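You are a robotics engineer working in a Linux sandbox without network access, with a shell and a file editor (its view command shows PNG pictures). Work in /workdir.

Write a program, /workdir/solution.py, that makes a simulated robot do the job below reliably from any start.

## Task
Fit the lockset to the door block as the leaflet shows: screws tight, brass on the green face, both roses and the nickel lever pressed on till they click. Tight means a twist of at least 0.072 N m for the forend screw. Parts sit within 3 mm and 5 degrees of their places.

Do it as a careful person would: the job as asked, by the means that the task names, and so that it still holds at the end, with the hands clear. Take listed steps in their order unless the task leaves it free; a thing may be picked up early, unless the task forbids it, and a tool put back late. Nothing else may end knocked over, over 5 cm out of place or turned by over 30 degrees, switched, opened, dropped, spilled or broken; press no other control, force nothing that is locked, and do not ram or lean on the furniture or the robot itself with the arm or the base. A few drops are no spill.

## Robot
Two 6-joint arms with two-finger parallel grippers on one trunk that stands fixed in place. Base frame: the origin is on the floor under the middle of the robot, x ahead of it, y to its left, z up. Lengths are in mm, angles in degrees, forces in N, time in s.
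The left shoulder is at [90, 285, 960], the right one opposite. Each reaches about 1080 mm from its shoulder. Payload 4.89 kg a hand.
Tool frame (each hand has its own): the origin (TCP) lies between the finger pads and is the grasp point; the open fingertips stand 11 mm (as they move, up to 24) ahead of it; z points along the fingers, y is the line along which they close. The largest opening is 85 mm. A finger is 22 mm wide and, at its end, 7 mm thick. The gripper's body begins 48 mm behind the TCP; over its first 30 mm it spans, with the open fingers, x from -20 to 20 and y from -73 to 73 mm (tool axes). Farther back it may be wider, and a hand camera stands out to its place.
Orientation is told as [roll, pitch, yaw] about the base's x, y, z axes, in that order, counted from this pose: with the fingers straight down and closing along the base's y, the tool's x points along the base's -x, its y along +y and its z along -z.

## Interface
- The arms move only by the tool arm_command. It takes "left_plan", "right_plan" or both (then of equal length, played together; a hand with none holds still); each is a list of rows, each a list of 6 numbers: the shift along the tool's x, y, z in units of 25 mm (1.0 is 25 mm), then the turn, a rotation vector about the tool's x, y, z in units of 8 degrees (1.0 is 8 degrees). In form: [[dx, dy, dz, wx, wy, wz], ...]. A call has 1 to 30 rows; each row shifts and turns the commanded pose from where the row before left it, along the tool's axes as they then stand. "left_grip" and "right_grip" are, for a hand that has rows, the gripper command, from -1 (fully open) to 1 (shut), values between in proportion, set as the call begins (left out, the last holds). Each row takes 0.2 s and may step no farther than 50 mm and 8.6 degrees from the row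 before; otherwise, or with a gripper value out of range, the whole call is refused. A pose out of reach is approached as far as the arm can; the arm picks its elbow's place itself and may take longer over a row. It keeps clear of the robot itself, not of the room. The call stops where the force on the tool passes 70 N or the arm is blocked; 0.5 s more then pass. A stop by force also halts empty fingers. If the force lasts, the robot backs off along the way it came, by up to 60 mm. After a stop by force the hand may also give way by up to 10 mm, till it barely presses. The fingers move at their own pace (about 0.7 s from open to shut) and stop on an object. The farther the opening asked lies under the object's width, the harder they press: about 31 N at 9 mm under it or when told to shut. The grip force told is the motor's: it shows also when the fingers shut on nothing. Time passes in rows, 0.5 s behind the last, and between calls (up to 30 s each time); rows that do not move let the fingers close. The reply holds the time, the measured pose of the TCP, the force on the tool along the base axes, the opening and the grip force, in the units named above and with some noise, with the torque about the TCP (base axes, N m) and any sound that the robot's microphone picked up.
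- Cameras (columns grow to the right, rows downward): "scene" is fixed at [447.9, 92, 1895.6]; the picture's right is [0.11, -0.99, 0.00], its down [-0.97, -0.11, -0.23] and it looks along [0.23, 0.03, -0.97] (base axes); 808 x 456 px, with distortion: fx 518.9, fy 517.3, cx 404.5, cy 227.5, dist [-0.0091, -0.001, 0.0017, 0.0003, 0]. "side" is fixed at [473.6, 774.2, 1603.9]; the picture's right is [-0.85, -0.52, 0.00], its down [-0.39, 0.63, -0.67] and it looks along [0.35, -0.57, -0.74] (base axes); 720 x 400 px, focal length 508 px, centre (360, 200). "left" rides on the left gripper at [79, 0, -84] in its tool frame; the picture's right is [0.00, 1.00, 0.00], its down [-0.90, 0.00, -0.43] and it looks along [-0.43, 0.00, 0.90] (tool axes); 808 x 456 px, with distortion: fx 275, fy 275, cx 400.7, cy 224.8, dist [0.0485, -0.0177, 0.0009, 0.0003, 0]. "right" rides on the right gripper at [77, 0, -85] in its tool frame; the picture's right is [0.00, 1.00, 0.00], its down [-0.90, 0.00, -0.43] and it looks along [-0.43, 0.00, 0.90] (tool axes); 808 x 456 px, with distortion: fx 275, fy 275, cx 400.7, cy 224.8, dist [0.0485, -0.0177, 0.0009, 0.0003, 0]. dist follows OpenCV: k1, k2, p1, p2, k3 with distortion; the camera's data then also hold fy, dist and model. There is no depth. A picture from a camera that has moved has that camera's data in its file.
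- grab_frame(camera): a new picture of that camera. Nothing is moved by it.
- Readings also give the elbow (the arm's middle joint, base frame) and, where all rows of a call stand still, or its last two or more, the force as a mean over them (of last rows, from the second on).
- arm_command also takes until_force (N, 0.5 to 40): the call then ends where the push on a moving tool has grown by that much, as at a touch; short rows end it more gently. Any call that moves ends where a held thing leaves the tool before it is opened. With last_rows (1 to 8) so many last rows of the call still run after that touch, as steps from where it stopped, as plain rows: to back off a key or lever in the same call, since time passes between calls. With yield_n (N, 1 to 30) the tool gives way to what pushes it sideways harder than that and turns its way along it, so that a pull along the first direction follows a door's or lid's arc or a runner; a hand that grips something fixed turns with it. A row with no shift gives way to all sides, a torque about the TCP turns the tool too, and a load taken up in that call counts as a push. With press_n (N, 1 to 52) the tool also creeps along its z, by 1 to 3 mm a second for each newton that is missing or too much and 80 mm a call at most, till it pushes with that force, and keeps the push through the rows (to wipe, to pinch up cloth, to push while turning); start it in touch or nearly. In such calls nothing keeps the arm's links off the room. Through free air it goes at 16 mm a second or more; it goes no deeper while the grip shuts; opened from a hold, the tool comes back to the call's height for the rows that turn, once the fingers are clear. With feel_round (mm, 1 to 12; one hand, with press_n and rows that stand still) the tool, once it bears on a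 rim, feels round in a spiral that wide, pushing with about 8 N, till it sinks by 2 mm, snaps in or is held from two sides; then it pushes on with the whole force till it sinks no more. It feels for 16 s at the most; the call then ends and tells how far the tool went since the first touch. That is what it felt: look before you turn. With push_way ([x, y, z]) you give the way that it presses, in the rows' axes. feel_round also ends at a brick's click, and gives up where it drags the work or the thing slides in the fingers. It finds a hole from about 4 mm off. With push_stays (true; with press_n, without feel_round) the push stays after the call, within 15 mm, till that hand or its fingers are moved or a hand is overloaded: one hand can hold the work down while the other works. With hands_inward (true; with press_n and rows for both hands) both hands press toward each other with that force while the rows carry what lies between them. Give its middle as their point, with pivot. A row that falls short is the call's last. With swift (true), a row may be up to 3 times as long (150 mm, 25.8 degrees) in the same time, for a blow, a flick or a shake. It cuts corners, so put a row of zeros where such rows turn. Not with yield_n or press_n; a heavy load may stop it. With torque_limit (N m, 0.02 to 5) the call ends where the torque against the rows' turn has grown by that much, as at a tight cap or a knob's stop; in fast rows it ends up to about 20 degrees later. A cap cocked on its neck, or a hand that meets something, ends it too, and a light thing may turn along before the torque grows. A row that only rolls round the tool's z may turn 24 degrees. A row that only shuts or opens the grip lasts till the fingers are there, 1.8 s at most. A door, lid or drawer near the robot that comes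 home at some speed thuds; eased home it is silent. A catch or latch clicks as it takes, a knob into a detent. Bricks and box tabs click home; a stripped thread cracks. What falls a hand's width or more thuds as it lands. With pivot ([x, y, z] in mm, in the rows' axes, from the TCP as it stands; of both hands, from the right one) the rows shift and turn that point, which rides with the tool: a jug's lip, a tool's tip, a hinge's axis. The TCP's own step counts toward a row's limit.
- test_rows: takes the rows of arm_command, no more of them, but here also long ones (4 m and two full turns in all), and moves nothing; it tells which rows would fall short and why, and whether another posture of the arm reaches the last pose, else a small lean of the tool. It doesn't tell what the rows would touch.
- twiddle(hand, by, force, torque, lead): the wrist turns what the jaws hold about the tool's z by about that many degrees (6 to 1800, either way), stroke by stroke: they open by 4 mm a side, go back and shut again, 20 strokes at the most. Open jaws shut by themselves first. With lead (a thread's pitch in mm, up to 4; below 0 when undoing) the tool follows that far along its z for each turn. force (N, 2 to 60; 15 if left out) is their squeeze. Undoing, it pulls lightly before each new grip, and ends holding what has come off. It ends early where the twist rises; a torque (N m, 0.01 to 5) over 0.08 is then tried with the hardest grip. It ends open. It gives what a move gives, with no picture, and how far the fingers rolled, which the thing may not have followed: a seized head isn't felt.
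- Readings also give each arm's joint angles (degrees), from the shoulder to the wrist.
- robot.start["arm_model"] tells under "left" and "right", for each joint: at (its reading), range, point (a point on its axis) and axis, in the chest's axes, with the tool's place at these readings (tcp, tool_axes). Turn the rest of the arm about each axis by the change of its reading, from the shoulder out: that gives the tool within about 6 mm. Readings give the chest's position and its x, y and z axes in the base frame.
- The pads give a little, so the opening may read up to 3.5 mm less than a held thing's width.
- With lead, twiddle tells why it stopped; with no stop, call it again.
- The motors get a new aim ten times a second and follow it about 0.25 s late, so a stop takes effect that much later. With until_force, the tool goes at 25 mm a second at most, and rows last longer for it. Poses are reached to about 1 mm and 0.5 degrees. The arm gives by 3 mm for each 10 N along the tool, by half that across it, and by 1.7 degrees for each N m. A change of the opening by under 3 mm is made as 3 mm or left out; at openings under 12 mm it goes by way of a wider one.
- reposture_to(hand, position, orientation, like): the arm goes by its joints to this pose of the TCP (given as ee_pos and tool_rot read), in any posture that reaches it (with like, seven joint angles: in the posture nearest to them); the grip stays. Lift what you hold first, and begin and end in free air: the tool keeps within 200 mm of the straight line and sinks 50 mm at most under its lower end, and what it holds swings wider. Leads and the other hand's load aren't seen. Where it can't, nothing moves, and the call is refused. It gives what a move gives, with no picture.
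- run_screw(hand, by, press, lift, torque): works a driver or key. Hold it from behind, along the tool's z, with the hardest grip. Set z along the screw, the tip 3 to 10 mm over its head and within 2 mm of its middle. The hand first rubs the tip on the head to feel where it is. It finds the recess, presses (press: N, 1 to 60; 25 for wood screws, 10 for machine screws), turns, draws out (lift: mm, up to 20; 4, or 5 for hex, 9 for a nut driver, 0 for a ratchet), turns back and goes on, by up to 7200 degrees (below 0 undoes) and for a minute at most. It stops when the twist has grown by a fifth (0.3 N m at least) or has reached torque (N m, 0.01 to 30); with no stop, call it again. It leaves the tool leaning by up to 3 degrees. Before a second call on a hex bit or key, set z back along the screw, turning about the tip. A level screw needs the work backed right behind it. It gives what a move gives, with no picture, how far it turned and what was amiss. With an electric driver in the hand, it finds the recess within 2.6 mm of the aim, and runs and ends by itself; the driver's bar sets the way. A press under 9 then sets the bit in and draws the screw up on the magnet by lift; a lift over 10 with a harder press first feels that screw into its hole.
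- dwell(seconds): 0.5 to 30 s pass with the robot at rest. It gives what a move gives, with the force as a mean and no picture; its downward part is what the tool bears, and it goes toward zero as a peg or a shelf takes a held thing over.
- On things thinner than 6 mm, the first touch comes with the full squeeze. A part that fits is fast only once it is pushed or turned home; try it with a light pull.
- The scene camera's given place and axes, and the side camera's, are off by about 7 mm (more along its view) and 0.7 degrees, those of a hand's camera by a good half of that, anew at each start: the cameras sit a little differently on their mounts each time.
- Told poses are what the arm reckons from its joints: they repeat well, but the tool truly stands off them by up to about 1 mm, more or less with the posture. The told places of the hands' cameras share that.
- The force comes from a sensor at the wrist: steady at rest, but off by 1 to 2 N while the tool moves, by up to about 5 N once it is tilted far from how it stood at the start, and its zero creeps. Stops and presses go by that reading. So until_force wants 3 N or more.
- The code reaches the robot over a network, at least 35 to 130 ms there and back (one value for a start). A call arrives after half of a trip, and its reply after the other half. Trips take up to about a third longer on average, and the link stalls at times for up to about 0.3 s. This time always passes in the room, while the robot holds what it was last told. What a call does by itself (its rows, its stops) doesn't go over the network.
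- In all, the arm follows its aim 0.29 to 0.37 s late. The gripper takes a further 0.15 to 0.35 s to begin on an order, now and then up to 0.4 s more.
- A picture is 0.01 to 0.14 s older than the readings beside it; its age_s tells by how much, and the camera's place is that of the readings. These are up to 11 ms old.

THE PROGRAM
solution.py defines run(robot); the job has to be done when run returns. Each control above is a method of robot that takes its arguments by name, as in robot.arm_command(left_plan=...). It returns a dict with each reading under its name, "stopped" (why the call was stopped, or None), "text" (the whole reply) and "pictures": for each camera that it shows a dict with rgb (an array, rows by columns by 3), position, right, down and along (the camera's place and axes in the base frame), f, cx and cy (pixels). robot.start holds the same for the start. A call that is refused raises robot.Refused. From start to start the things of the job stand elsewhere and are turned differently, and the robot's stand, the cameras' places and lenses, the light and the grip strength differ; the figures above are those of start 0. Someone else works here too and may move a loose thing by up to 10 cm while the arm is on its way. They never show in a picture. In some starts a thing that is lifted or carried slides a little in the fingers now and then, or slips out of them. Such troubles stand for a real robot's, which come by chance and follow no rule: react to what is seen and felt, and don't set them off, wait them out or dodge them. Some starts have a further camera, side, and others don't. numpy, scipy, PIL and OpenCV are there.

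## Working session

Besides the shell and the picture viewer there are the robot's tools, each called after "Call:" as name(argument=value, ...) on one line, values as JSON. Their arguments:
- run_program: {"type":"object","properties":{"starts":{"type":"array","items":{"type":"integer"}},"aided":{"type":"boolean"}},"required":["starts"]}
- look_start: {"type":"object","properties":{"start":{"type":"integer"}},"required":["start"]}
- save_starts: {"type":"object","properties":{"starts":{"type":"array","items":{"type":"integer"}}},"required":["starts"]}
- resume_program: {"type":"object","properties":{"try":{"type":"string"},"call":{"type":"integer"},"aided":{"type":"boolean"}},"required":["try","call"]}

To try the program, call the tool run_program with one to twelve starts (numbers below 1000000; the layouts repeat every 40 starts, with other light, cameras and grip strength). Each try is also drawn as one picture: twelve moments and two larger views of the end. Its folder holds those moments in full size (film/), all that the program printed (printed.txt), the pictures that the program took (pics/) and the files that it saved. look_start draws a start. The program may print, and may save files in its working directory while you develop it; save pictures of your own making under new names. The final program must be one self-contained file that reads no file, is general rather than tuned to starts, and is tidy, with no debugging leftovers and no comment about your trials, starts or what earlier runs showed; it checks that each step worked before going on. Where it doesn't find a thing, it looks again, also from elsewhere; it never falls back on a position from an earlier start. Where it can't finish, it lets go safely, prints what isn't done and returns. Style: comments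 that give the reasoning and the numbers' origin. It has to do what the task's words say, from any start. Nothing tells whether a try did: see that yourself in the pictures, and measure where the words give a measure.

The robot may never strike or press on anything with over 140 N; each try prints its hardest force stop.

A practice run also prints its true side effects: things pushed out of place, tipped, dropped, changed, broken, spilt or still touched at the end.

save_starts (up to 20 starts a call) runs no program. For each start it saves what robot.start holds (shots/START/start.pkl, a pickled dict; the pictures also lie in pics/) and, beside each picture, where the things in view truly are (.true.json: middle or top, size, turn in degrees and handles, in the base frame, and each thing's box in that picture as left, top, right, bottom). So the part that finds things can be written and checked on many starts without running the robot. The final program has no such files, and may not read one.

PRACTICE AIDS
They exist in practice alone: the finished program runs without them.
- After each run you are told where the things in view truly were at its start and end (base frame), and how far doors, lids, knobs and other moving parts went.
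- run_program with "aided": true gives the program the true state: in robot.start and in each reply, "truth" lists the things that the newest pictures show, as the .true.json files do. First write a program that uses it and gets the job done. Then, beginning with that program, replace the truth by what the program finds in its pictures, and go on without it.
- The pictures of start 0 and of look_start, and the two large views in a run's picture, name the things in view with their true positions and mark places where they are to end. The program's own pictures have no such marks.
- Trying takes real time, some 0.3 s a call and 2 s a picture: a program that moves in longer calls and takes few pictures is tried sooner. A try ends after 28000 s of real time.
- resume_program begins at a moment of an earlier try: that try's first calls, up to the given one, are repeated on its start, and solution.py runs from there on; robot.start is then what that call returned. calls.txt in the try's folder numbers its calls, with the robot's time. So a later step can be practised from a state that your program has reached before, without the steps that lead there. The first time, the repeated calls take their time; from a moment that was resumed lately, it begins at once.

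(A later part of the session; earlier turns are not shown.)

View /workdir/runs/068_start16/film.png

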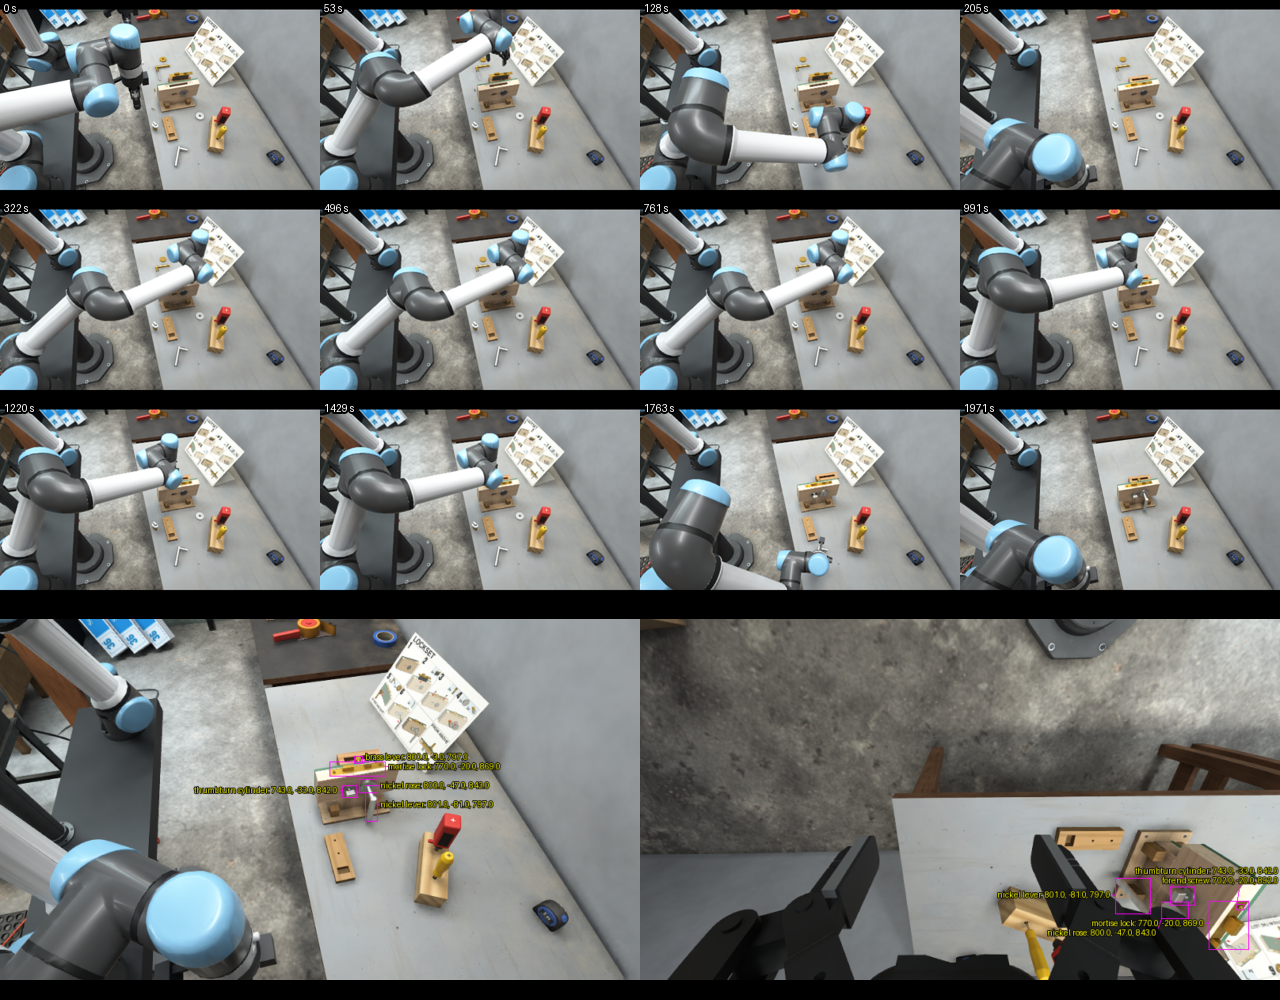

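Call:
run_program(starts=[24,25,26,27,28,30,31,32,33,34], aided=true)

```text
start 24: the program ran to its end; ended at 1808 s after 869 calls; force stops 0; side effects: none; picture: runs/069_start24/film.png
truly, at the start (base frame, mm): mortise lock middle [760.0, 266.0, 780.0], turned -95.0 degrees; brass lever middle [665.0, 413.0, 729.0], turned 8.0 degrees; thumbturn cylinder middle [741.0, -138.0, 757.0], turned 23.0 degrees; forend screw middle [748.0, -191.0, 723.0], turned -176.0 degrees; forend screw middle [795.0, -73.0, 723.0], turned -97.0 degrees; brass rose middle [786.0, 429.0, 725.0], turned 105.0 degrees; nickel rose middle [737.0, 14.0, 725.0], turned 48.0 degrees; nickel lever middle [622.0, -209.0, 729.0], turned -81.0 degrees; drilled block middle [630.0, -50.0, 729.0], turned -90.0 degrees; slotted block middle [760.0, 266.0, 742.0], turned -95.0 degrees
truly, at the end (base frame, mm): mortise lock middle [720.0, 130.0, 869.0], turned -90.0 degrees; brass lever middle [749.0, 147.0, 797.0], turned 139.0 degrees; thumbturn cylinder middle [692.0, 117.0, 842.0], turned 90.0 degrees; forend screw middle [652.0, 130.0, 892.0], turned 167.0 degrees; forend screw middle [788.0, 130.0, 892.0], turned -131.0 degrees; brass rose middle [750.0, 157.0, 843.0], turned -180.0 degrees; nickel rose middle [750.0, 103.0, 843.0], turned 180.0 degrees; nickel lever middle [751.0, 69.0, 797.0], turned 9.0 degrees
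truly, parts that move: way bar (green end pushed in: it drives in; red: o slides from -5 (shut) to 5 (open) mm: 5 at the start, 5 to 5 on the way, 5 at the end; electric cross screwdriver shaft turns from 0 (shut) to 360 (open) degrees: -0 at the start, -0 to -0 on the way, -0 at the end
LEFT [] time 1808.1 calls 868 pics 75 cpu 58
OFF [] grip 34.7

start 25: the program ran to its end; ended at 563 s after 194 calls; force stops 0; side effects: none; picture: runs/069_start25/film.png
truly, at the start (base frame, mm): mortise lock middle [873.0, 206.0, 780.0], turned -90.0 degrees; brass lever middle [710.0, 262.0, 729.0], turned 7.0 degrees; thumbturn cylinder middle [622.0, 40.0, 757.0], turned 111.0 degrees; forend screw middle [801.0, -222.0, 723.0], turned -115.0 degrees; forend screw middle [911.0, -17.0, 723.0], turned -36.0 degrees; brass rose middle [848.0, 415.0, 725.0], turned 81.0 degrees; nickel rose middle [766.0, -45.0, 725.0], turned -20.0 degrees; nickel lever middle [621.0, -275.0, 729.0], turned -96.0 degrees
truly, at the end (base frame, mm): mortise lock middle [770.0, 80.0, 869.0], turned -90.0 degrees; brass lever middle [710.0, 262.0, 729.0], turned 7.0 degrees; thumbturn cylinder middle [622.0, 40.0, 757.0], turned 111.0 degrees; forend screw middle [801.0, -222.0, 723.0], turned -115.0 degrees; forend screw middle [911.0, -17.0, 723.0], turned -36.0 degrees; brass rose middle [848.0, 415.0, 725.0], turned 81.0 degrees; nickel rose middle [766.0, -45.0, 725.0], turned -20.0 degrees; nickel lever middle [621.0, -275.0, 729.0], turned -96.0 degrees
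truly, parts that move: way bar (green end pushed in: it drives in; red: o slides from -5 (shut) to 5 (open) mm: 5 at the start, 5 to 5 on the way, 5 at the end; electric cross screwdriver shaft turns from 0 (shut) to 360 (open) degrees: -0 at the start, -0 to -0 on the way, -0 at the end
Trouble: no hand can get at the far forend screw.
Trouble: no hand can get at the far forend screw.
Trouble: no hand can get at the far forend screw.
Trouble: no hand can get at the far forend screw.
Trouble: no hand can get at the far forend screw.
Trouble: no hand can get at the far forend screw.
Trouble: no hand can get at the far forend screw.
Trouble: no hand can get at the far forend screw.
Trouble: no hand can get at the far forend screw.
Trouble: no hand can get at the far forend screw.
Trouble: no hand can get at the far forend screw.
Trouble: no hand can get at the far forend screw.
LEFT ['far forend screw', 'near forend screw', 'nickel rose', 'thumbturn cylinder', 'brass rose', 'brass lever', 'nickel lever'] time 562.9 calls 193 pics 82 cpu 107
OFF ['far forend screwE[-72.2  96.5 167.8]', 'near forend screwE[-208.2   96.5  167.8]', 'nickel roseE[ 34.8  97.4 117.3]', 'thumbturn cylinderE[121.8  26.4  85.3]', 'brass roseE[ -47.2 -308.4  117.3]', 'brass leverE[  90.8 -165.9   67.8]', 'nickel leverE[179.8 294.6  67.8]'] grip 31.1

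start 26: the program ran to its end; ended at 1868 s after 837 calls; force stops 0; side effects: none; picture: runs/069_start26/film.png
truly, at the start (base frame, mm): mortise lock middle [857.0, 69.0, 780.0], turned -85.0 degrees; brass lever middle [746.0, 247.0, 729.0], turned 7.0 degrees; thumbturn cylinder middle [608.0, 81.0, 757.0], turned 86.0 degrees; forend screw middle [601.0, -267.0, 723.0], turned -132.0 degrees; forend screw middle [597.0, -86.0, 723.0], turned -173.0 degrees; brass rose middle [885.0, 184.0, 725.0], turned -170.0 degrees; nickel rose middle [766.0, -223.0, 725.0], turned -128.0 degrees; nickel lever middle [716.0, -411.0, 729.0], turned -103.0 degrees
truly, at the end (base frame, mm): mortise lock middle [770.0, -70.0, 869.0], turned -90.0 degrees; brass lever middle [800.0, -53.0, 797.0], turned -110.0 degrees; thumbturn cylinder middle [743.0, -83.0, 842.0], turned 90.0 degrees; forend screw middle [702.0, -70.0, 892.0], turned 157.0 degrees; forend screw middle [838.0, -70.0, 892.0], turned 95.0 degrees; brass rose middle [800.0, -43.0, 843.0], turned 180.0 degrees; nickel rose middle [800.0, -97.0, 843.0], turned -180.0 degrees; nickel lever middle [800.0, -131.0, 797.0], turned -2.0 degrees
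truly, parts that move: way bar (green end pushed in: it drives in; red: o slides from -5 (shut) to 5 (open) mm: 5 at the start, 5 to 5 on the way, 5 at the end; electric cross screwdriver shaft turns from 0 (shut) to 360 (open) degrees: -0 at the start, -0 to -0 on the way, -0 at the end
Trouble: the right hand got no proper hold of the near forend screw.
LEFT [] time 1867.8 calls 836 pics 91 cpu 76
OFF [] grip 38.7

start 27: the program ran to its end; ended at 2016 s after 966 calls; force stops 0; side effects: none; picture: runs/069_start27/film.png
truly, at the start (base frame, mm): mortise lock middle [807.0, 259.0, 780.0], turned -116.0 degrees; brass lever middle [615.0, 247.0, 729.0], turned -5.0 degrees; thumbturn cylinder middle [700.0, -61.0, 757.0], turned -125.0 degrees; forend screw middle [697.0, 115.0, 723.0], turned -18.0 degrees; forend screw middle [735.0, -173.0, 723.0], turned 121.0 degrees; brass rose middle [679.0, 497.0, 725.0], turned -68.0 degrees; nickel rose middle [761.0, 137.0, 725.0], turned 26.0 degrees; nickel lever middle [608.0, -368.0, 729.0], turned -82.0 degrees; electric cross screwdriver middle [802.0, -280.0, 879.0], turned -123.0 degrees; cross screwdriver middle [757.0, -350.0, 821.0], turned -123.0 degrees; way bar (green end pushed in: it drives in; red: o middle [798.0, -277.0, 828.0], slid to 5.0 (shut -5.0, open 5.0); drilled block middle [630.0, -150.0, 729.0], turned -90.0 degrees; slotted block middle [807.0, 259.0, 742.0], turned -116.0 degrees; electric cross screwdriver shaft middle [803.0, -280.0, 775.0], turned to -0.0 degrees (shut 0.0, open 360.0); tool block middle [780.0, -316.0, 755.0], turned -123.0 degrees
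truly, at the end (base frame, mm): mortise lock middle [720.0, 30.0, 869.0], turned -90.0 degrees; brass lever middle [750.0, 47.0, 797.0], turned -114.0 degrees; thumbturn cylinder middle [693.0, 17.0, 842.0], turned -90.0 degrees; forend screw middle [788.0, 30.0, 892.0], turned 170.0 degrees; forend screw middle [652.0, 30.0, 892.0], turned 170.0 degrees; brass rose middle [750.0, 57.0, 843.0], turned 0.0 degrees; nickel rose middle [750.0, 3.0, 843.0], turned 0.0 degrees; nickel lever middle [751.0, -31.0, 797.0], turned -2.0 degrees; cross screwdriver middle [757.0, -350.0, 821.0], turned -123.0 degrees
truly, parts that move: way bar (green end pushed in: it drives in; red: o slides from -5 (shut) to 5 (open) mm: 5 at the start, 5 to 5 on the way, 5 at the end; electric cross screwdriver shaft turns from 0 (shut) to 360 (open) degrees: -0 at the start, -0 to -0 on the way, -0 at the end
Trouble: the mortise lock has slipped out of the left hand.
Trouble: the far forend screw is not so held that it can be put home.
Trouble: the nickel lever has slipped out of the right hand.
LEFT [] time 2016.2 calls 965 pics 102 cpu 89
OFF [] grip 29.6

start 28: the program ran to its end; ended at 1962 s after 864 calls; force stops 0; side effects: none; picture: runs/069_start28/film.png
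truly, at the start (base frame, mm): mortise lock middle [824.0, 440.0, 780.0], turned -83.0 degrees; brass lever middle [644.0, 534.0, 729.0], turned -2.0 degrees; thumbturn cylinder middle [703.0, -24.0, 757.0], turned -54.0 degrees; forend screw middle [836.0, 374.0, 723.0], turned -95.0 degrees; forend screw middle [890.0, 257.0, 723.0], turned 9.0 degrees; brass rose middle [875.0, 556.0, 725.0], turned -5.0 degrees; nickel rose middle [639.0, 368.0, 725.0], turned 144.0 degrees; nickel lever middle [645.0, -159.0, 729.0], turned -60.0 degrees
truly, at the end (base frame, mm): mortise lock middle [720.0, 230.0, 869.0], turned -90.0 degrees; brass lever middle [750.0, 247.0, 797.0], turned -105.0 degrees; thumbturn cylinder middle [693.0, 217.0, 842.0], turned 90.0 degrees; forend screw middle [652.0, 230.0, 892.0], turned 175.0 degrees; forend screw middle [788.0, 230.0, 892.0], turned -166.0 degrees; brass rose middle [750.0, 257.0, 843.0], turned -180.0 degrees; nickel rose middle [750.0, 203.0, 843.0], turned 0.0 degrees; nickel lever middle [751.0, 169.0, 797.0], turned -1.0 degrees
truly, parts that move: way bar (green end pushed in: it drives in; red: o slides from -5 (shut) to 5 (open) mm: 5 at the start, 5 to 5 on the way, 5 at the end; electric cross screwdriver shaft turns from 0 (shut) to 360 (open) degrees: -0 at the start, -0 to -0 on the way, -0 at the end
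LEFT [] time 1961.5 calls 863 pics 77 cpu 62
OFF ['nickel leverE[-1.2  1.9  1.9]'] grip 34.7

start 30: the program ran to its end; ended at 1866 s after 866 calls; force stops 0; side effects: none; picture: runs/069_start30/film.png
truly, at the start (base frame, mm): mortise lock middle [863.0, 357.0, 780.0], turned -60.0 degrees; brass lever middle [651.0, 424.0, 729.0], turned 2.0 degrees; thumbturn cylinder middle [636.0, -200.0, 757.0], turned -85.0 degrees; forend screw middle [857.0, 8.0, 723.0], turned -114.0 degrees; forend screw middle [749.0, 270.0, 723.0], turned 161.0 degrees; brass rose middle [812.0, 511.0, 725.0], turned -48.0 degrees; nickel rose middle [606.0, 59.0, 725.0], turned -90.0 degrees; nickel lever middle [741.0, -201.0, 729.0], turned -59.0 degrees
truly, at the end (base frame, mm): mortise lock middle [770.0, 130.0, 869.0], turned -90.0 degrees; brass lever middle [800.0, 147.0, 797.0], turned -104.0 degrees; thumbturn cylinder middle [744.0, 117.0, 842.0], turned 90.0 degrees; forend screw middle [838.0, 130.0, 892.0], turned 113.0 degrees; forend screw middle [702.0, 130.0, 892.0], turned 154.0 degrees; brass rose middle [800.0, 157.0, 843.0], turned 0.0 degrees; nickel rose middle [800.0, 103.0, 843.0], turned 180.0 degrees; nickel lever middle [800.0, 69.0, 797.0], turned -2.0 degrees
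truly, parts that move: way bar (green end pushed in: it drives in; red: o slides from -5 (shut) to 5 (open) mm: 5 at the start, 5 to 5 on the way, 5 at the end; electric cross screwdriver shaft turns from 0 (shut) to 360 (open) degrees: -0 at the start, -0 to -0 on the way, -0 at the end
Trouble: the brass rose has slipped out of the left hand.
LEFT [] time 1865.9 calls 865 pics 84 cpu 60
OFF [] grip 36.6

start 31: the program ran to its end; ended at 2039 s after 903 calls; force stops 0; side effects: none; picture: runs/069_start31/film.png
truly, at the start (base frame, mm): mortise lock middle [798.0, 317.0, 780.0], turned -77.0 degrees; brass lever middle [627.0, 387.0, 729.0], turned -7.0 degrees; thumbturn cylinder middle [710.0, -2.0, 757.0], turned 108.0 degrees; forend screw middle [904.0, -5.0, 723.0], turned -49.0 degrees; forend screw middle [605.0, -311.0, 723.0], turned -138.0 degrees; brass rose middle [792.0, 495.0, 725.0], turned 91.0 degrees; nickel rose middle [777.0, -87.0, 725.0], turned 156.0 degrees; nickel lever middle [683.0, -245.0, 729.0], turned -91.0 degrees; electric cross screwdriver middle [914.0, -96.0, 879.0], turned -70.0 degrees; drilled block middle [630.0, -50.0, 729.0], turned -90.0 degrees; cross screwdriver middle [943.0, -174.0, 821.0], turned -70.0 degrees; way bar (green end pushed in: it drives in; red: o middle [909.0, -98.0, 828.0], slid to 5.0 (shut -5.0, open 5.0)
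truly, at the end (base frame, mm): mortise lock middle [720.0, 130.0, 869.0], turned -90.0 degrees; brass lever middle [750.0, 147.0, 797.0], turned -100.0 degrees; thumbturn cylinder middle [694.0, 117.0, 842.0], turned 90.0 degrees; forend screw middle [788.0, 130.0, 892.0], turned 65.0 degrees; forend screw middle [652.0, 130.0, 892.0], turned 170.0 degrees; brass rose middle [750.0, 157.0, 843.0], turned -180.0 degrees; nickel rose middle [750.0, 103.0, 843.0], turned 0.0 degrees; nickel lever middle [751.0, 69.0, 797.0], turned -2.0 degrees
truly, parts that move: way bar (green end pushed in: it drives in; red: o slides from -5 (shut) to 5 (open) mm: 5 at the start, 5 to 5 on the way, 5 at the end; electric cross screwdriver shaft turns from 0 (shut) to 360 (open) degrees: -0 at the start, -0 to -0 on the way, -0 at the end
LEFT [] time 2038.7 calls 902 pics 81 cpu 62
OFF ['nickel leverE[-1.1  2.2  1.3]'] grip 32.7

start 32: the program ran to its end; ended at 1958 s after 858 calls; force stops 0; side effects: none; picture: runs/069_start32/film.png
truly, at the start (base frame, mm): mortise lock middle [789.0, 466.0, 780.0], turned -95.0 degrees; brass lever middle [646.0, 637.0, 729.0], turned 14.0 degrees; thumbturn cylinder middle [887.0, 246.0, 757.0], turned 172.0 degrees; forend screw middle [558.0, 357.0, 723.0], turned -120.0 degrees; forend screw middle [750.0, 32.0, 723.0], turned -145.0 degrees; brass rose middle [827.0, 672.0, 725.0], turned -105.0 degrees; nickel rose middle [892.0, 374.0, 725.0], turned -139.0 degrees; nickel lever middle [770.0, -76.0, 729.0], turned -109.0 degrees
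truly, at the end (base frame, mm): mortise lock middle [720.0, 330.0, 869.0], turned -90.0 degrees; brass lever middle [750.0, 347.0, 797.0], turned -87.0 degrees; thumbturn cylinder middle [694.0, 317.0, 842.0], turned -90.0 degrees; forend screw middle [788.0, 330.0, 892.0], turned 30.0 degrees; forend screw middle [652.0, 330.0, 892.0], turned -132.0 degrees; brass rose middle [750.0, 357.0, 843.0], turned 0.0 degrees; nickel rose middle [750.0, 303.0, 843.0], turned 180.0 degrees; nickel lever middle [750.0, 269.0, 797.0], turned -174.0 degrees
truly, parts that move: way bar (green end pushed in: it drives in; red: o slides from -5 (shut) to 5 (open) mm: 5 at the start, 5 to 5 on the way, 5 at the end; electric cross screwdriver shaft turns from 0 (shut) to 360 (open) degrees: -0 at the start, -0 to -0 on the way, -0 at the end
LEFT [] time 1957.9 calls 857 pics 74 cpu 63
OFF ['nickel leverE[0.6 2.4 1.7]'] grip 34.7

start 33: the program ran to its end; ended at 2006 s after 902 calls; force stops 0; side effects: none; picture: runs/069_start33/film.png
truly, at the start (base frame, mm): mortise lock middle [779.0, 154.0, 780.0], turned -102.0 degrees; brass lever middle [694.0, 335.0, 729.0], turned -21.0 degrees; thumbturn cylinder middle [593.0, -346.0, 757.0], turned 160.0 degrees; forend screw middle [860.0, -50.0, 723.0], turned 180.0 degrees; forend screw middle [741.0, -84.0, 723.0], turned -80.0 degrees; brass rose middle [848.0, 313.0, 725.0], turned 142.0 degrees; nickel rose middle [835.0, -134.0, 725.0], turned 64.0 degrees; nickel lever middle [691.0, -367.0, 729.0], turned -75.0 degrees; electric cross screwdriver middle [831.0, -300.0, 879.0], turned -70.0 degrees; way bar (green end pushed in: it drives in; red: o middle [827.0, -301.0, 828.0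], slid to 5.0 (shut -5.0, open 5.0); cross screwdriver middle [860.0, -378.0, 821.0], turned -70.0 degrees; drilled block middle [680.0, -150.0, 729.0], turned -90.0 degrees; electric cross screwdriver shaft middle [832.0, -299.0, 775.0], turned to -0.0 degrees (shut 0.0, open 360.0)
truly, at the end (base frame, mm): mortise lock middle [770.0, 30.0, 869.0], turned -90.0 degrees; brass lever middle [800.0, 47.0, 797.0], turned -84.0 degrees; thumbturn cylinder middle [743.0, 17.0, 842.0], turned 90.0 degrees; forend screw middle [702.0, 30.0, 892.0], turned 153.0 degrees; forend screw middle [838.0, 30.0, 892.0], turned -158.0 degrees; brass rose middle [800.0, 57.0, 843.0], turned 180.0 degrees; nickel rose middle [800.0, 3.0, 843.0], turned 0.0 degrees; nickel lever middle [801.0, -31.0, 797.0], turned -3.0 degrees
truly, parts that move: way bar (green end pushed in: it drives in; red: o slides from -5 (shut) to 5 (open) mm: 5 at the start, 5 to 5 on the way, 5 at the end; electric cross screwdriver shaft turns from 0 (shut) to 360 (open) degrees: -0 at the start, -0 to -0 on the way, -0 at the end
LEFT [] time 2005.9 calls 901 pics 79 cpu 57
OFF [] grip 31.5

start 34: the program ran to its end; ended at 1739 s after 790 calls; force stops 0; side effects: none; picture: runs/069_start34/film.png
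truly, at the start (base frame, mm): mortise lock middle [988.0, 148.0, 780.0], turned -168.0 degrees; brass lever middle [858.0, 255.0, 729.0], turned -47.0 degrees; thumbturn cylinder middle [751.0, 33.0, 757.0], turned -27.0 degrees; forend screw middle [812.0, -56.0, 723.0], turned -99.0 degrees; forend screw middle [773.0, -41.0, 723.0], turned -43.0 degrees; brass rose middle [1107.0, 273.0, 725.0], turned 78.0 degrees; nickel rose middle [645.0, -77.0, 725.0], turned 33.0 degrees; nickel lever middle [457.0, -103.0, 729.0], turned -98.0 degrees; cross screwdriver middle [680.0, -245.0, 821.0], turned -147.0 degrees; electric cross screwdriver middle [750.0, -198.0, 879.0], turned -147.0 degrees; way bar (green end pushed in: it drives in; red: o middle [747.0, -194.0, 828.0], slid to 5.0 (shut -5.0, open 5.0)
truly, at the end (base frame, mm): mortise lock middle [813.0, 78.0, 869.0], turned -135.0 degrees; brass lever middle [846.0, 69.0, 797.0], turned -94.0 degrees; thumbturn cylinder middle [785.0, 87.0, 842.0], turned 45.0 degrees; forend screw middle [765.0, 126.0, 892.0], turned 160.0 degrees; forend screw middle [861.0, 30.0, 892.0], turned 158.0 degrees; brass rose middle [854.0, 76.0, 843.0], turned 135.0 degrees; nickel rose middle [815.0, 37.0, 843.0], turned -45.0 degrees; nickel lever middle [790.0, 15.0, 797.0], turned 136.0 degrees; cross screwdriver middle [680.0, -245.0, 821.0], turned -147.0 degrees
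truly, parts that move: way bar (green end pushed in: it drives in; red: o slides from -5 (shut) to 5 (open) mm: 5 at the start, 5 to 5 on the way, 5 at the end; electric cross screwdriver shaft turns from 0 (shut) to 360 (open) degrees: -0 at the start, -0 to -0 on the way, -0 at the end
LEFT [] time 1739.0 calls 789 pics 74 cpu 60
OFF [] grip 44.6
```

```bash
cd /workdir; W=200 ./lg 069_start25 0 100 | head -70; cat src/p5_plan.py
```

```text
 0 0 > survey
 39 102 seek leaflet 16 [1005.6 398. 719.8] E[-0.8 -0. -134.5]
 39 102 seek tool block 16 None 
 39 102 seek slotted block 16 [874.2 205.5 718.4] E[1.1 -0.3 -1.6]
 39 102 seek drilled block 16 [680.9 -101.1 718.9] E[0.9 -1.1 -1.1]
 39 102 seek brass lever 16 [663.8 272.1 727.3] E[0.8 -0.1 -1.8]
 44 128 remeasure [654.5 -233.5 727.4] [pic16r pic17r] Fit([653.3 -234.6 728.9] 0.74 n259) tilt 90.3 E[-0. -1.9 -0.6]
 44 128 seek nickel lever 18 [653.3 -234.6 728.9] E[-0. -1.9 -0.6]
 44 128 seek thumbturn cylinder 18 [621.7 38.8 765.4] E[-0.3 -1.2 -0.6]
 44 128 seek nickel rose 18 [767. -45.2 719. ] E[1. -0.2 -1. ]
 44 128 seek brass rose 18 [848.4 414.9 719.3] E[0.4 -0.1 -0.7]
 44 128 seek far screw 18 [902.8 -24.4 723.3] E[1.8 -1. -1.1]
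 44 128 seek near screw 18 [812.3 -223.7 723.9] E[-0.7 -1.6 -0.5]
 44 128 > fit_part mortise lock
 44 128 chain 22.0 l
 44 128 > take mortise lock left G(w10 z[0.0, 0.0, -1.0] f1) [874. 206.1 809.2]
 47 145 refit slotted block c0 [pic18l] Fit([874.2 205.5 718.4] 0.00 n0) E[1.1 -0.3 -1.6]
 47 145 refit far screw c1 [pic18l] Fit([902.8 -24.4 723.3] 0.00 n0) E[1.8 -1. -1.1]
 47 145 refit nickel rose c2 [pic18l] Fit([767. -45.2 719. ] 0.00 n0) E[1. -0.2 -1. ]
 47 145 refit brass rose c3 [pic18l] Fit([848.2 414.8 719. ] 0.92 n72) E[0.1 -0.2 -1. ]
 47 145 refit mortise lock c4 [pic18l] Fit([874.1 206.3 809. ] 0.85 n243) E[1.2 0.1 -1.3]
 51 153 chain 22.0 l
 51 153 > insert mortise lock
 55 161 gauge c7 [pic19r pic20l] 0.73 n676 step [-0.7 0.1 0.6 -0. 0.3 0.1] rel [-0.9 -1. 92.1 0.5 0.1 -0. ] E[0.9 -0.2 -0.4]
 59 174 push mortise lock [770.7 80. 899.3] 8 = 0.3
 60 175 push mortise lock [770.7 80. 899.3] 14 = 0.4
 67 194 inspect c10 0.4 0.76 n330 E[0.8 -0.5 -0.1] [[770.0, 80.0, 869.0]]
 67 194 > fit_part far screw
 67 194 chain -inf 
 67 194 chain 9.8 r
 67 194 chain 9.8 r
 67 194 chain -inf 
 67 194 chain -inf 
 67 194 ! fit_part no hand can get at the far screw
 67 194 > fit_part far screw
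 67 194 stayed far screw = False
 67 194 > find far screw
 75 218 refit tool block c11 [pic23r pic24r pic25l] Fit([894. -146.5 718.3] 0.72 n438) E[1.1 -1.9 -1.9]
 75 218 refit slotted block c12 [pic23r pic24r pic25l] Fit([873.5 205.2 718.3] 0.99 n56) E[0.5 -0.6 -1.7]
 75 218 refit drilled block c13 [pic23r pic24r pic25l] Fit([680.3 -101.8 718.4] 0.95 n206) E[0.3 -1.8 -1.6]
 75 218 refit near screw c14 [pic23r pic24r pic25l] Fit([813.6 -224.9 722.8] 0.80 n91) E[0.7 -2.9 -1.6]
 75 218 refit nickel rose c15 [pic23r pic24r pic25l] Fit([766.7 -46.3 718.9] 0.90 n122) E[0.7 -1.3 -1.1]
 75 218 refit thumbturn cylinder c16 [pic23r pic24r pic25l] Fit([622.3 38.5 765.4] 0.99 n16) E[0.3 -1.5 -0.6]
 81 241 remeasure [901.8 -25.4 720.2] [pic26l pic27l] Fit([901.4 -22.9 724.6] 0.80 n84) tilt 83.5 E[0.8 0. 0.2]
 81 241 seek far screw 5 [901.4 -22.9 724.6] E[0.8 0. 0.2]
 81 241 chain -inf 
 81 241 ! fit_part no hand can get at the far screw
 81 241 > fit_part far screw
 81 241 stayed far screw = False
 81 241 > find far screw
 87 255 refit tool block c17 [pic28l pic29l pic30l] Fit([894.3 -144.8 719. ] 0.81 n499) E[1.4 -0.2 -1.2]
 87 255 refit slotted block c18 [pic28l pic29l pic30l] Fit([874.2 206.8 718.5] 0.98 n44) E[1.1 0.9 -1.5]
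 87 255 refit drilled block c19 [pic28l pic29l pic30l] Fit([681.3 -100.2 719.2] 0.92 n179) E[1.3 -0.2 -0.8]
 87 255 refit near screw c20 [pic28l pic29l pic30l] Fit([813.7 -222.3 723.7] 0.73 n55) E[0.8 -0.4 -0.7]
 87 255 refit nickel rose c21 [pic28l pic29l pic30l] Fit([767.4 -44.6 718.6] 0.89 n125) E[1.4 0.4 -1.4]
 87 255 refit thumbturn cylinder c22 [pic28l pic29l pic30l] Fit([622.9 39.5 765.4] 0.83 n81) E[0.9 -0.5 -0.6]
 91 269 remeasure [900.7 -22.8 725. ] [pic31l pic32l] Fit([901.3 -23. 724.8] 0.82 n76) tilt 83.5 E[0.7 -0.1 0.4]
 91 269 seek far screw 5 [901.3 -23. 724.8] E[0.7 -0.1 0.4]
 91 269 chain -inf 
 91 269 ! fit_part no hand can get at the far screw
 91 269 > fit_part far screw
 91 269 stayed far screw = False
 91 269 > find far screw
 97 283 refit tool block c23 [pic33l pic34l pic35l] Fit([894.2 -144.9 719.4] 0.78 n497) E[1.3 -0.2 -0.8]
 97 283 refit slotted block c24 [pic33l pic34l pic35l] Fit([874.3 207.2 718.5] 0.97 n43) E[1.3 1.3 -1.5]
 97 283 refit drilled block c25 [pic33l pic34l pic35l] Fit([681.3 -100.2 719.3] 0.88 n179) E[1.3 -0.2 -0.7]
 97 283 refit near screw c26 [pic33l pic34l pic35l] Fit([813.9 -222.1 723.8] 0.72 n55) E[1. -0.3 -0.6]
 97 283 refit nickel rose c27 [pic33l pic34l pic35l] Fit([767.6 -44.7 718.7] 0.89 n125) E[1.6 0.3 -1.3]
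 97 283 refit thumbturn cylinder c28 [pic33l pic34l pic35l] Fit([622.9 39.5 765.4] 0.83 n81) E[0.8 -0.5 -0.6]


# ---------------------------------------------------------------------------
# Choosing hands and grasps.  A pose's "ease" is the smaller of the degrees left
# to a joint's end and a like figure for the gap to the nearest obstacle.
# ---------------------------------------------------------------------------

EASY = 22.0       # more ease than this is no better
NO_WAY = -99.0
BACK = 40.0       # how far behind a grasp the straight approach begins
AHEAD = 10.0      # how far before its stroke a part is brought to the door
OVER_TABLE = box((-130, 300), (-560, 560), (-DOOR_HEIGHT, 170))   # in the door's axes
PARKED = {hand: frame((430, side * 520, 1090), -Z, -X) for hand, side in zip(HANDS, (1, -1))}


def yawed(degrees):
    return Rotation.from_rotvec(np.outer(degrees, Z), degrees=True)


def gaps(shape, poses, solids):
    """How far a shape keeps from these solids at each of these poses."""
    balls = shape.balls[::1 + len(shape.balls) // 60]
    return (Solids(solids).distance(carry(poses, balls[:, :3])) - balls[:, 3]).min(-1)


class Cell(Arms):
    """The arms among the things on the table."""

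    def __init__(self, robot):
        super().__init__(robot)
        self.parts, self.furniture = make_parts(), make_furniture()
        self.door = None
        self.backing = None       # the hand that is pressing on something, and must stay
        self.unknown = 275.0      # how high the things stand that have not been found yet
        self.trails = {hand: self.joints(hand)[None] for hand in HANDS}   # the postures that each arm has come through
        self.rng = np.random.default_rng(1)

    def call(self, control, **arguments):
        """Any call may show that a hand has lost what it held: its fingers have then closed further."""
        reply = super().call(control, **arguments)
        for hand in HANDS:
            part = self.held(hand)
            if part and self.opening(hand) < (part.grasp.width - 4 if "left the tool" in str(reply["stopped"]) else 1.5):
                part.lose(self.where(part))
                raise Trouble(f"the {part.name} has slipped out of the {hand} hand")
        return reply

    def held(self, hand):
        return next((part for part in self.parts + self.furniture if part.hand == hand), None)

    def busy(self, hand):
        return hand == self.backing or self.held(hand) is not None

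    def where(self, part):
        return self.tool(part.hand) @ inv(part.grasp.pose) if part.hand else part.pose

    def things(self, but=None):
        """The solids of the door and of all that is known to be on the table or in a hand."""
        solids = [] if but is DOOR else DOOR.at(self.door @ shift(0, 0, -1))  # the forend lies sunk in it
        for part in self.parts + self.furniture:
            if part is not but and self.where(part) is not None and not (but is DOOR and part.fitted):
                solids += part.shape.at(self.where(part))
        return solids

    def solids(self, but=None):
        """Everything that stands still.  What is not fast to the door counts 1.5 mm larger all round."""
        solids = list(FIXED)
        if self.unknown:
            solids.append(box((450, 1600), (-1200, 1200), (TABLE, TABLE + self.unknown)))
        if self.door is not None:
            solids += DOOR.at(self.door) + [s.at(self.door) for s in WALL]
        for part in self.parts + self.furniture:
            if part is not but and part.pose is not None:
                solids += [s.grown(0 if part.fitted else 1.5) for s in part.shape.at(part.pose)]
                solids += DRIVERS.at(part.pose) * (part.shape is TOOL_BLOCK)
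        return solids

    def riding(self, hand, opening=None):
        """The balls of a hand and of what it holds, in the tool's axes."""
        balls, part = hand_balls(self.opening(hand) if opening is None else opening), self.held(hand)
        if part:
            own = part.shape.balls
            balls = np.r_[balls, np.c_[carry(inv(part.grasp.pose), own[:, :3]), own[:, 3]]]
        return balls

    def bulk(self, hand, tool=None):
        """The balls of a whole arm, in the base frame: as it stands, or with its tool at this pose."""
        centres, radii = arm_balls(hand, self.joints(hand) if tool is None else joints_for(hand, tool), self.riding(hand))
        return np.c_[centres[0], radii]

    def move(self, hand, tool, opening=None):
        """Take a hand to a pose by a free way; the other one makes room if it can and must."""
        goal, other = joints_for(hand, tool), OTHER[hand]
        if leeway(goal) < -2:
            raise NoWay(f"a pose is out of the {hand} arm's reach")
        balls = self.riding(hand)
        if opening is not None:
            balls = np.r_[balls, hand_balls(opening)[:FINGER_BALLS + 12]]
        while True:
            space = Space(hand, balls, self.solids(), self.bulk(other))
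            # A part is carried low, and well inside the table's edge, wherever there is such a way.
            limits = [OVER_TABLE.at(self.door), None] if self.held(hand) else [None]
            paths = (space.route(self.joints(hand), goal, self.trails[hand], over)
                     for over in limits if space.clearance(goal)[0] > -7)
            path = next((path for path in paths if path is not None), None)
            if path is not None:
                break
            if self.busy(other) or self.parked(other) or tool is PARKED[hand]:
                raise NoWay(f"there is no free way for the {hand} hand")
            self.move(other, PARKED[other])
        self.trails[hand] = np.r_[self.trails[hand][-12:], path[1:]]
        stopped = self.follow(hand, path, opening)
        if stopped:
            raise Trouble(f"the {hand} hand was stopped on its way: {stopped}")

    def parked(self, hand):
        return apart(self.tool(hand), PARKED[hand])[0] < 30

    def park(self, hand):
        """Take a hand out of the way, if it is free to go."""
        if not self.parked(hand) and not self.busy(hand):
            self.move(hand, PARKED[hand])

    def ease(self, hand, ways, opening, solids, other=None):
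        """The ease of each of many ways; a way is a row of tool poses that are passed in turn."""
        joints = joints_for(hand, ways)
        ease = np.minimum(leeway(joints).min(1), EASY)
        ease[np.nan_to_num(np.abs(np.diff(joints, axis=1))).max((1, 2), initial=0) > 40] = NO_WAY
        space = Space(hand, hand_balls(opening), solids, other) if ease.max() > 0 else None
        for k in range(ways.shape[1]):
            left = np.flatnonzero(ease > 0)
            if len(left):
                gap = space.clearance(joints[left, k], grasping=True)
                ease[left] = np.minimum(ease[left], 6 + 2 * gap)
        return np.where(ease > 0, ease, NO_WAY)

    def pick_ease(self, hand, grasp, poses, solids):
        """The ease of taking a part in this grasp from each of these poses."""
        tools = poses @ grasp.pose
        ways = np.stack([tools @ shift(0, 0, -BACK), tools @ shift(0, 0, -BACK / 2), tools,
                         shift(0, 0, grasp.lift) @ tools], 1)
        return self.ease(hand, ways, grasp.opening, solids)

    def homes(self, part):
        """The poses at which a part is equally at home; a screw may go in turned any way, as a rose may."""
        return self.door @ part.home @ (ROSE if part.shape is SCREW else part.shape).twins

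    def fit_ease(self, hand, part, grasp, solids):
        """The ease of putting a held part home, for each of its twin poses there."""
        homes = self.homes(part)
        tools = [homes @ shift(0, 0, out) @ grasp.pose for out in np.linspace(part.stroke + AHEAD, part.short + 3, 3)]
        ways = np.stack(tools + [tools[-1] @ shift(0, 0, -BACK)], 1)
        return self.ease(hand, ways, grasp.opening, solids)

    def meeting(self, part, hands, grasps, solids):
        """The best pose at which a part may pass from a giver to a taker, with its ease.

        It is sought low over the table and well inside its edge, in case the part should fall.
        """
        places = np.random.default_rng(1).uniform((-150, -450, -120), (150, 450, 170), (4000, 3))
        poses = self.door @ poses_at(places, Rotation.random(len(places), random_state=1)) @ shift(-part.shape.middle)
        risk = 0.03 * (places[:, 2] + 120) + 0.06 * np.maximum(-70 - places[:, 0], 0)
        ways = [np.stack([poses @ g.pose, poses @ g.pose @ shift(0, 0, -BACK)], 1) for g in grasps]
        ease = np.minimum(np.min([leeway(joints_for(hand, way)).min(1) for hand, way in zip(hands, ways)], 0), EASY)
        best = [k for k in np.argsort(risk - ease)[:100] if ease[k] > 0]
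        if not best:
            return NO_WAY, None
        ease = np.min([self.ease(hand, way[best], g.opening, solids) for hand, way, g in zip(hands, ways, grasps)], 0)
        ease[gaps(part.shape, poses[best], solids) < 30] = NO_WAY
        for k, its_ease in sorted(zip(best, ease), key=lambda pair: risk[pair[0]] - pair[1])[:8]:
            bulks = [arm_balls(hand, joints_for(hand, way[k]), hand_balls(g.opening)) for hand, way, g in zip(hands, ways, grasps)]
            links = len(LINK_RADII)
            between = min((cdist(a[0][0, :links], b[0][back]) - a[1][:links, None] - b[1]).min()
                          for a, b in (bulks, bulks[::-1]) for back in (0, 1))
            if its_ease > 0 and between > 8:
                return its_ease - risk[k] / 2, poses[k]
        return NO_WAY, None

    @staticmethod
    @functools.cache
    def agree(a, b):
        """Whether two hands can hold a part in these grasps at once, and come and go."""
        for me, it in ((a, b), (b, a)):
            still, moving = hand_balls(it.width), hand_balls(me.opening)
            for back in (0, BACK / 2, BACK):
                between = cdist(carry(me.pose @ shift(0, 0, -back), moving[:, :3]), carry(it.pose, still[:, :3]))
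                if (between - moving[:, 3:] - still[:, 3]).min() < 3:
                    return False
        return True

    def picks(self, part, grasps, pose, solids):
        """For each hand and grasp that can take a part lying at pose: the ease, and the best twin of that pose."""
        picks, poses = {}, pose @ part.shape.twins
        for hand, grasp in itertools.product(HANDS, grasps):
            ease = self.pick_ease(hand, grasp, poses, solids)
            if ease.max() > 0:
                picks[hand, grasp] = ease.max(), poses[ease.argmax()]
        return picks

    def chain(self, part, pose=None):
        """The best row of (hand, grasp, pose) steps that ends in a grasp fit to put the part home.

        The first step takes it from where it lies, or would lie at pose, or else tells how
        it is held; each further one is a handover.  Returns the chain's worth, and the chain.
        """
        solids, grasps = self.solids(but=part), list(part.grasps)
        if part.hand and pose is None:
            first = {(part.hand, part.grasp): (EASY, self.where(part))}
            grasps.append(part.grasp)
        else:
            first = self.picks(part, grasps, part.pose if pose is None else pose, solids)
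        last = {(hand, grasp): self.fit_ease(hand, part, grasp, solids).max()
                for hand in part.fitters for grasp in grasps if grasp.fits}
        last = {step: ease for step, ease in last.items() if ease > 0}

        # Each handover is a chance to drop the part, and costs about half of all the ease there is.
        chains = [((a,), min(first[a][0], last[a])) for a in first if a in last]
        if max([ease for _, ease in chains], default=0) < EASY / 2 and part.shape is not SCREW:
            for a, c in itertools.product(first, last):
                ease = min(first[a][0], last[c])
                if c[1] is part.grasp:
                    continue
                if a[0] != c[0]:
                    chains += [((a, c), ease)] * self.agree(a[1], c[1])
                else:
                    chains += [((a, (OTHER[a[0]], b), c), ease) for b in part.grasps
                               if self.agree(a[1], b) and self.agree(b, c[1])]

        def worth(steps, ease):
            return ease - 10 * (len(steps) - 1) - sum(grasp.cost for _, grasp in steps)

        best, met = (-math.inf, None), {}
        for steps, ease in sorted(chains, key=lambda chain: -worth(*chain)):
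            if worth(steps, ease) <= best[0] + 2 or (len(met) > 25 and best[1]) or len(met) > 150:
                break
            poses = [first[steps[0]][1]]
            for a, b in zip(steps, steps[1:]):
                if ease > 0 and (a, b) not in met:
                    met[a, b] = self.meeting(part, (a[0], b[0]), (a[1], b[1]), solids)
                if ease > 0:
                    ease = min(ease, met[a, b][0])
                    poses.append(met[a, b][1])
            if ease > 0 and worth(steps, ease) > best[0]:
                best = worth(steps, ease), [(*step, pose) for step, pose in zip(steps, poses)]
        return best

    def places(self, part):
        """Free poses on the table at which a held part can be laid down, the easiest first."""
        count, solids = 1500, self.solids(but=part)
        spots = self.rng.uniform((-130, -420, -DOOR_HEIGHT), (150, 420, -DOOR_HEIGHT), (count, 3))
        poses = (self.door @ poses_at(spots, yawed(self.rng.uniform(0, 360, count))) @ self.rng.choice(part.rests, count)
                 @ self.rng.choice(part.shape.twins, count))
        room = gaps(part.shape, poses, self.things(but=part))
        poses, room = poses[room > 30], room[room > 30]
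        # It may hang askew, so that the fingers meet the table first; it is then let go a little above it.
        for above in (6, 12, 20):
            ease = self.pick_ease(part.hand, part.grasp, shift(0, 0, above) @ poses, solids)
            if ease.max() > 0:
                break
        return [poses[k] for k in np.argsort(-ease - np.minimum(room, 100) / 10) if ease[k] > 0]

    def presses(self, part, hand):
        """The easiest way for a hand to press a fitted part toward the door with its fingertips.

        Returns the ease, the tool's pose as it touches, and the fingers' opening.
        """
        if part.shape is ROSE:
            height, opening, rolls = ROSE_HEIGHT, 22, np.arange(0, 360, 15)   # on both sides of the hole
        elif part.shape is LOCK:
            height, opening, rolls = 0, 0, (0, 180)                           # between the bolts
        else:
            height, opening = 27 if part.shape is CYLINDER else 55.4, 0       # on the knob, or across the handle
            rolls = 0, 20, 40, 140, 160, 180, 200, 220, 320, 340
        grasps = [pinch((0, 0, height), turn(Z, roll)[:3, 1], -Z, tilt, 0, opening)
                  for roll in rolls for tilt in (-70, -58, -45, -30, -15, 0, 15, 30, 45, 58, 70)]
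        touches = self.door @ part.home @ np.array([grasp.pose for grasp in grasps])
        ways = np.stack([shift(part.pose[:3, 2] * out) @ touches for out in (2, 20, 38)], 1)
        other = self.bulk(OTHER[hand]) if self.busy(OTHER[hand]) else None
        ease = self.ease(hand, ways, opening, self.solids(but=part), other)
        best = (ease - [2 * grasp.cost for grasp in grasps]).argmax()
        return ease[best], touches[best], opening

    def shove(self, part, goals, cost):
        """The best way to slide a thing over the table to one of these poses: hand, tool pose and goal."""
        solids, things = self.solids(but=part), self.things(but=part)
        # It need not keep farther from the others than it is now.
        least = min(gaps(part.shape, part.pose[None], things)[0] - 1.5, 6)
        free = [k for k in np.argsort(cost)[:600] if gaps(part.shape, line(part.pose, goals[k], 5), things).min() > least]
        free = free[:15] + free[15::1 + len(free) // 50]
        best = -math.inf, None
        for hand, grasp, twin in itertools.product(HANDS, part.grasps, part.shape.twins) if free else ():
            ease = self.pick_ease(hand, grasp, (part.pose @ twin)[None], solids)[0]
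            if ease > 0:
                ease = np.minimum(ease, self.pick_ease(hand, grasp, goals[free] @ twin, solids))
                worth = np.where(ease > 0, np.minimum(ease, 14) - grasp.cost - cost[free], -np.inf)
                if worth.max() > best[0]:
                    best = worth.max(), (hand, grasp, twin, goals[free[worth.argmax()]])
        if best[1] is None:
            raise NoWay(f"the {part.name} cannot be slid")
        return best[1]

    def sweep(self, part):
        """The solids that a part passes through on its way home."""
        return [s for out in np.arange(0, part.stroke + AHEAD + 8, 8) for s in part.shape.at(self.door @ part.home @ shift(0, 0, out))]

    def near(self, pose, most, count):
        """Many poses on the table round this one, and how far off each is: a degree counts as a millimetre."""
        steps = yawed(self.rng.uniform(0, 360, count)).apply(np.outer(self.rng.uniform(0, most, count), X))
        yaws = self.rng.uniform(-20, 20, count) * self.rng.uniform(0, 1, count)
        return shift(pose[:3, 3]) @ poses_at(steps, yawed(yaws)) @ shift(-pose[:3, 3]) @ pose, np.linalg.norm(steps, axis=1) + np.abs(yaws)
```

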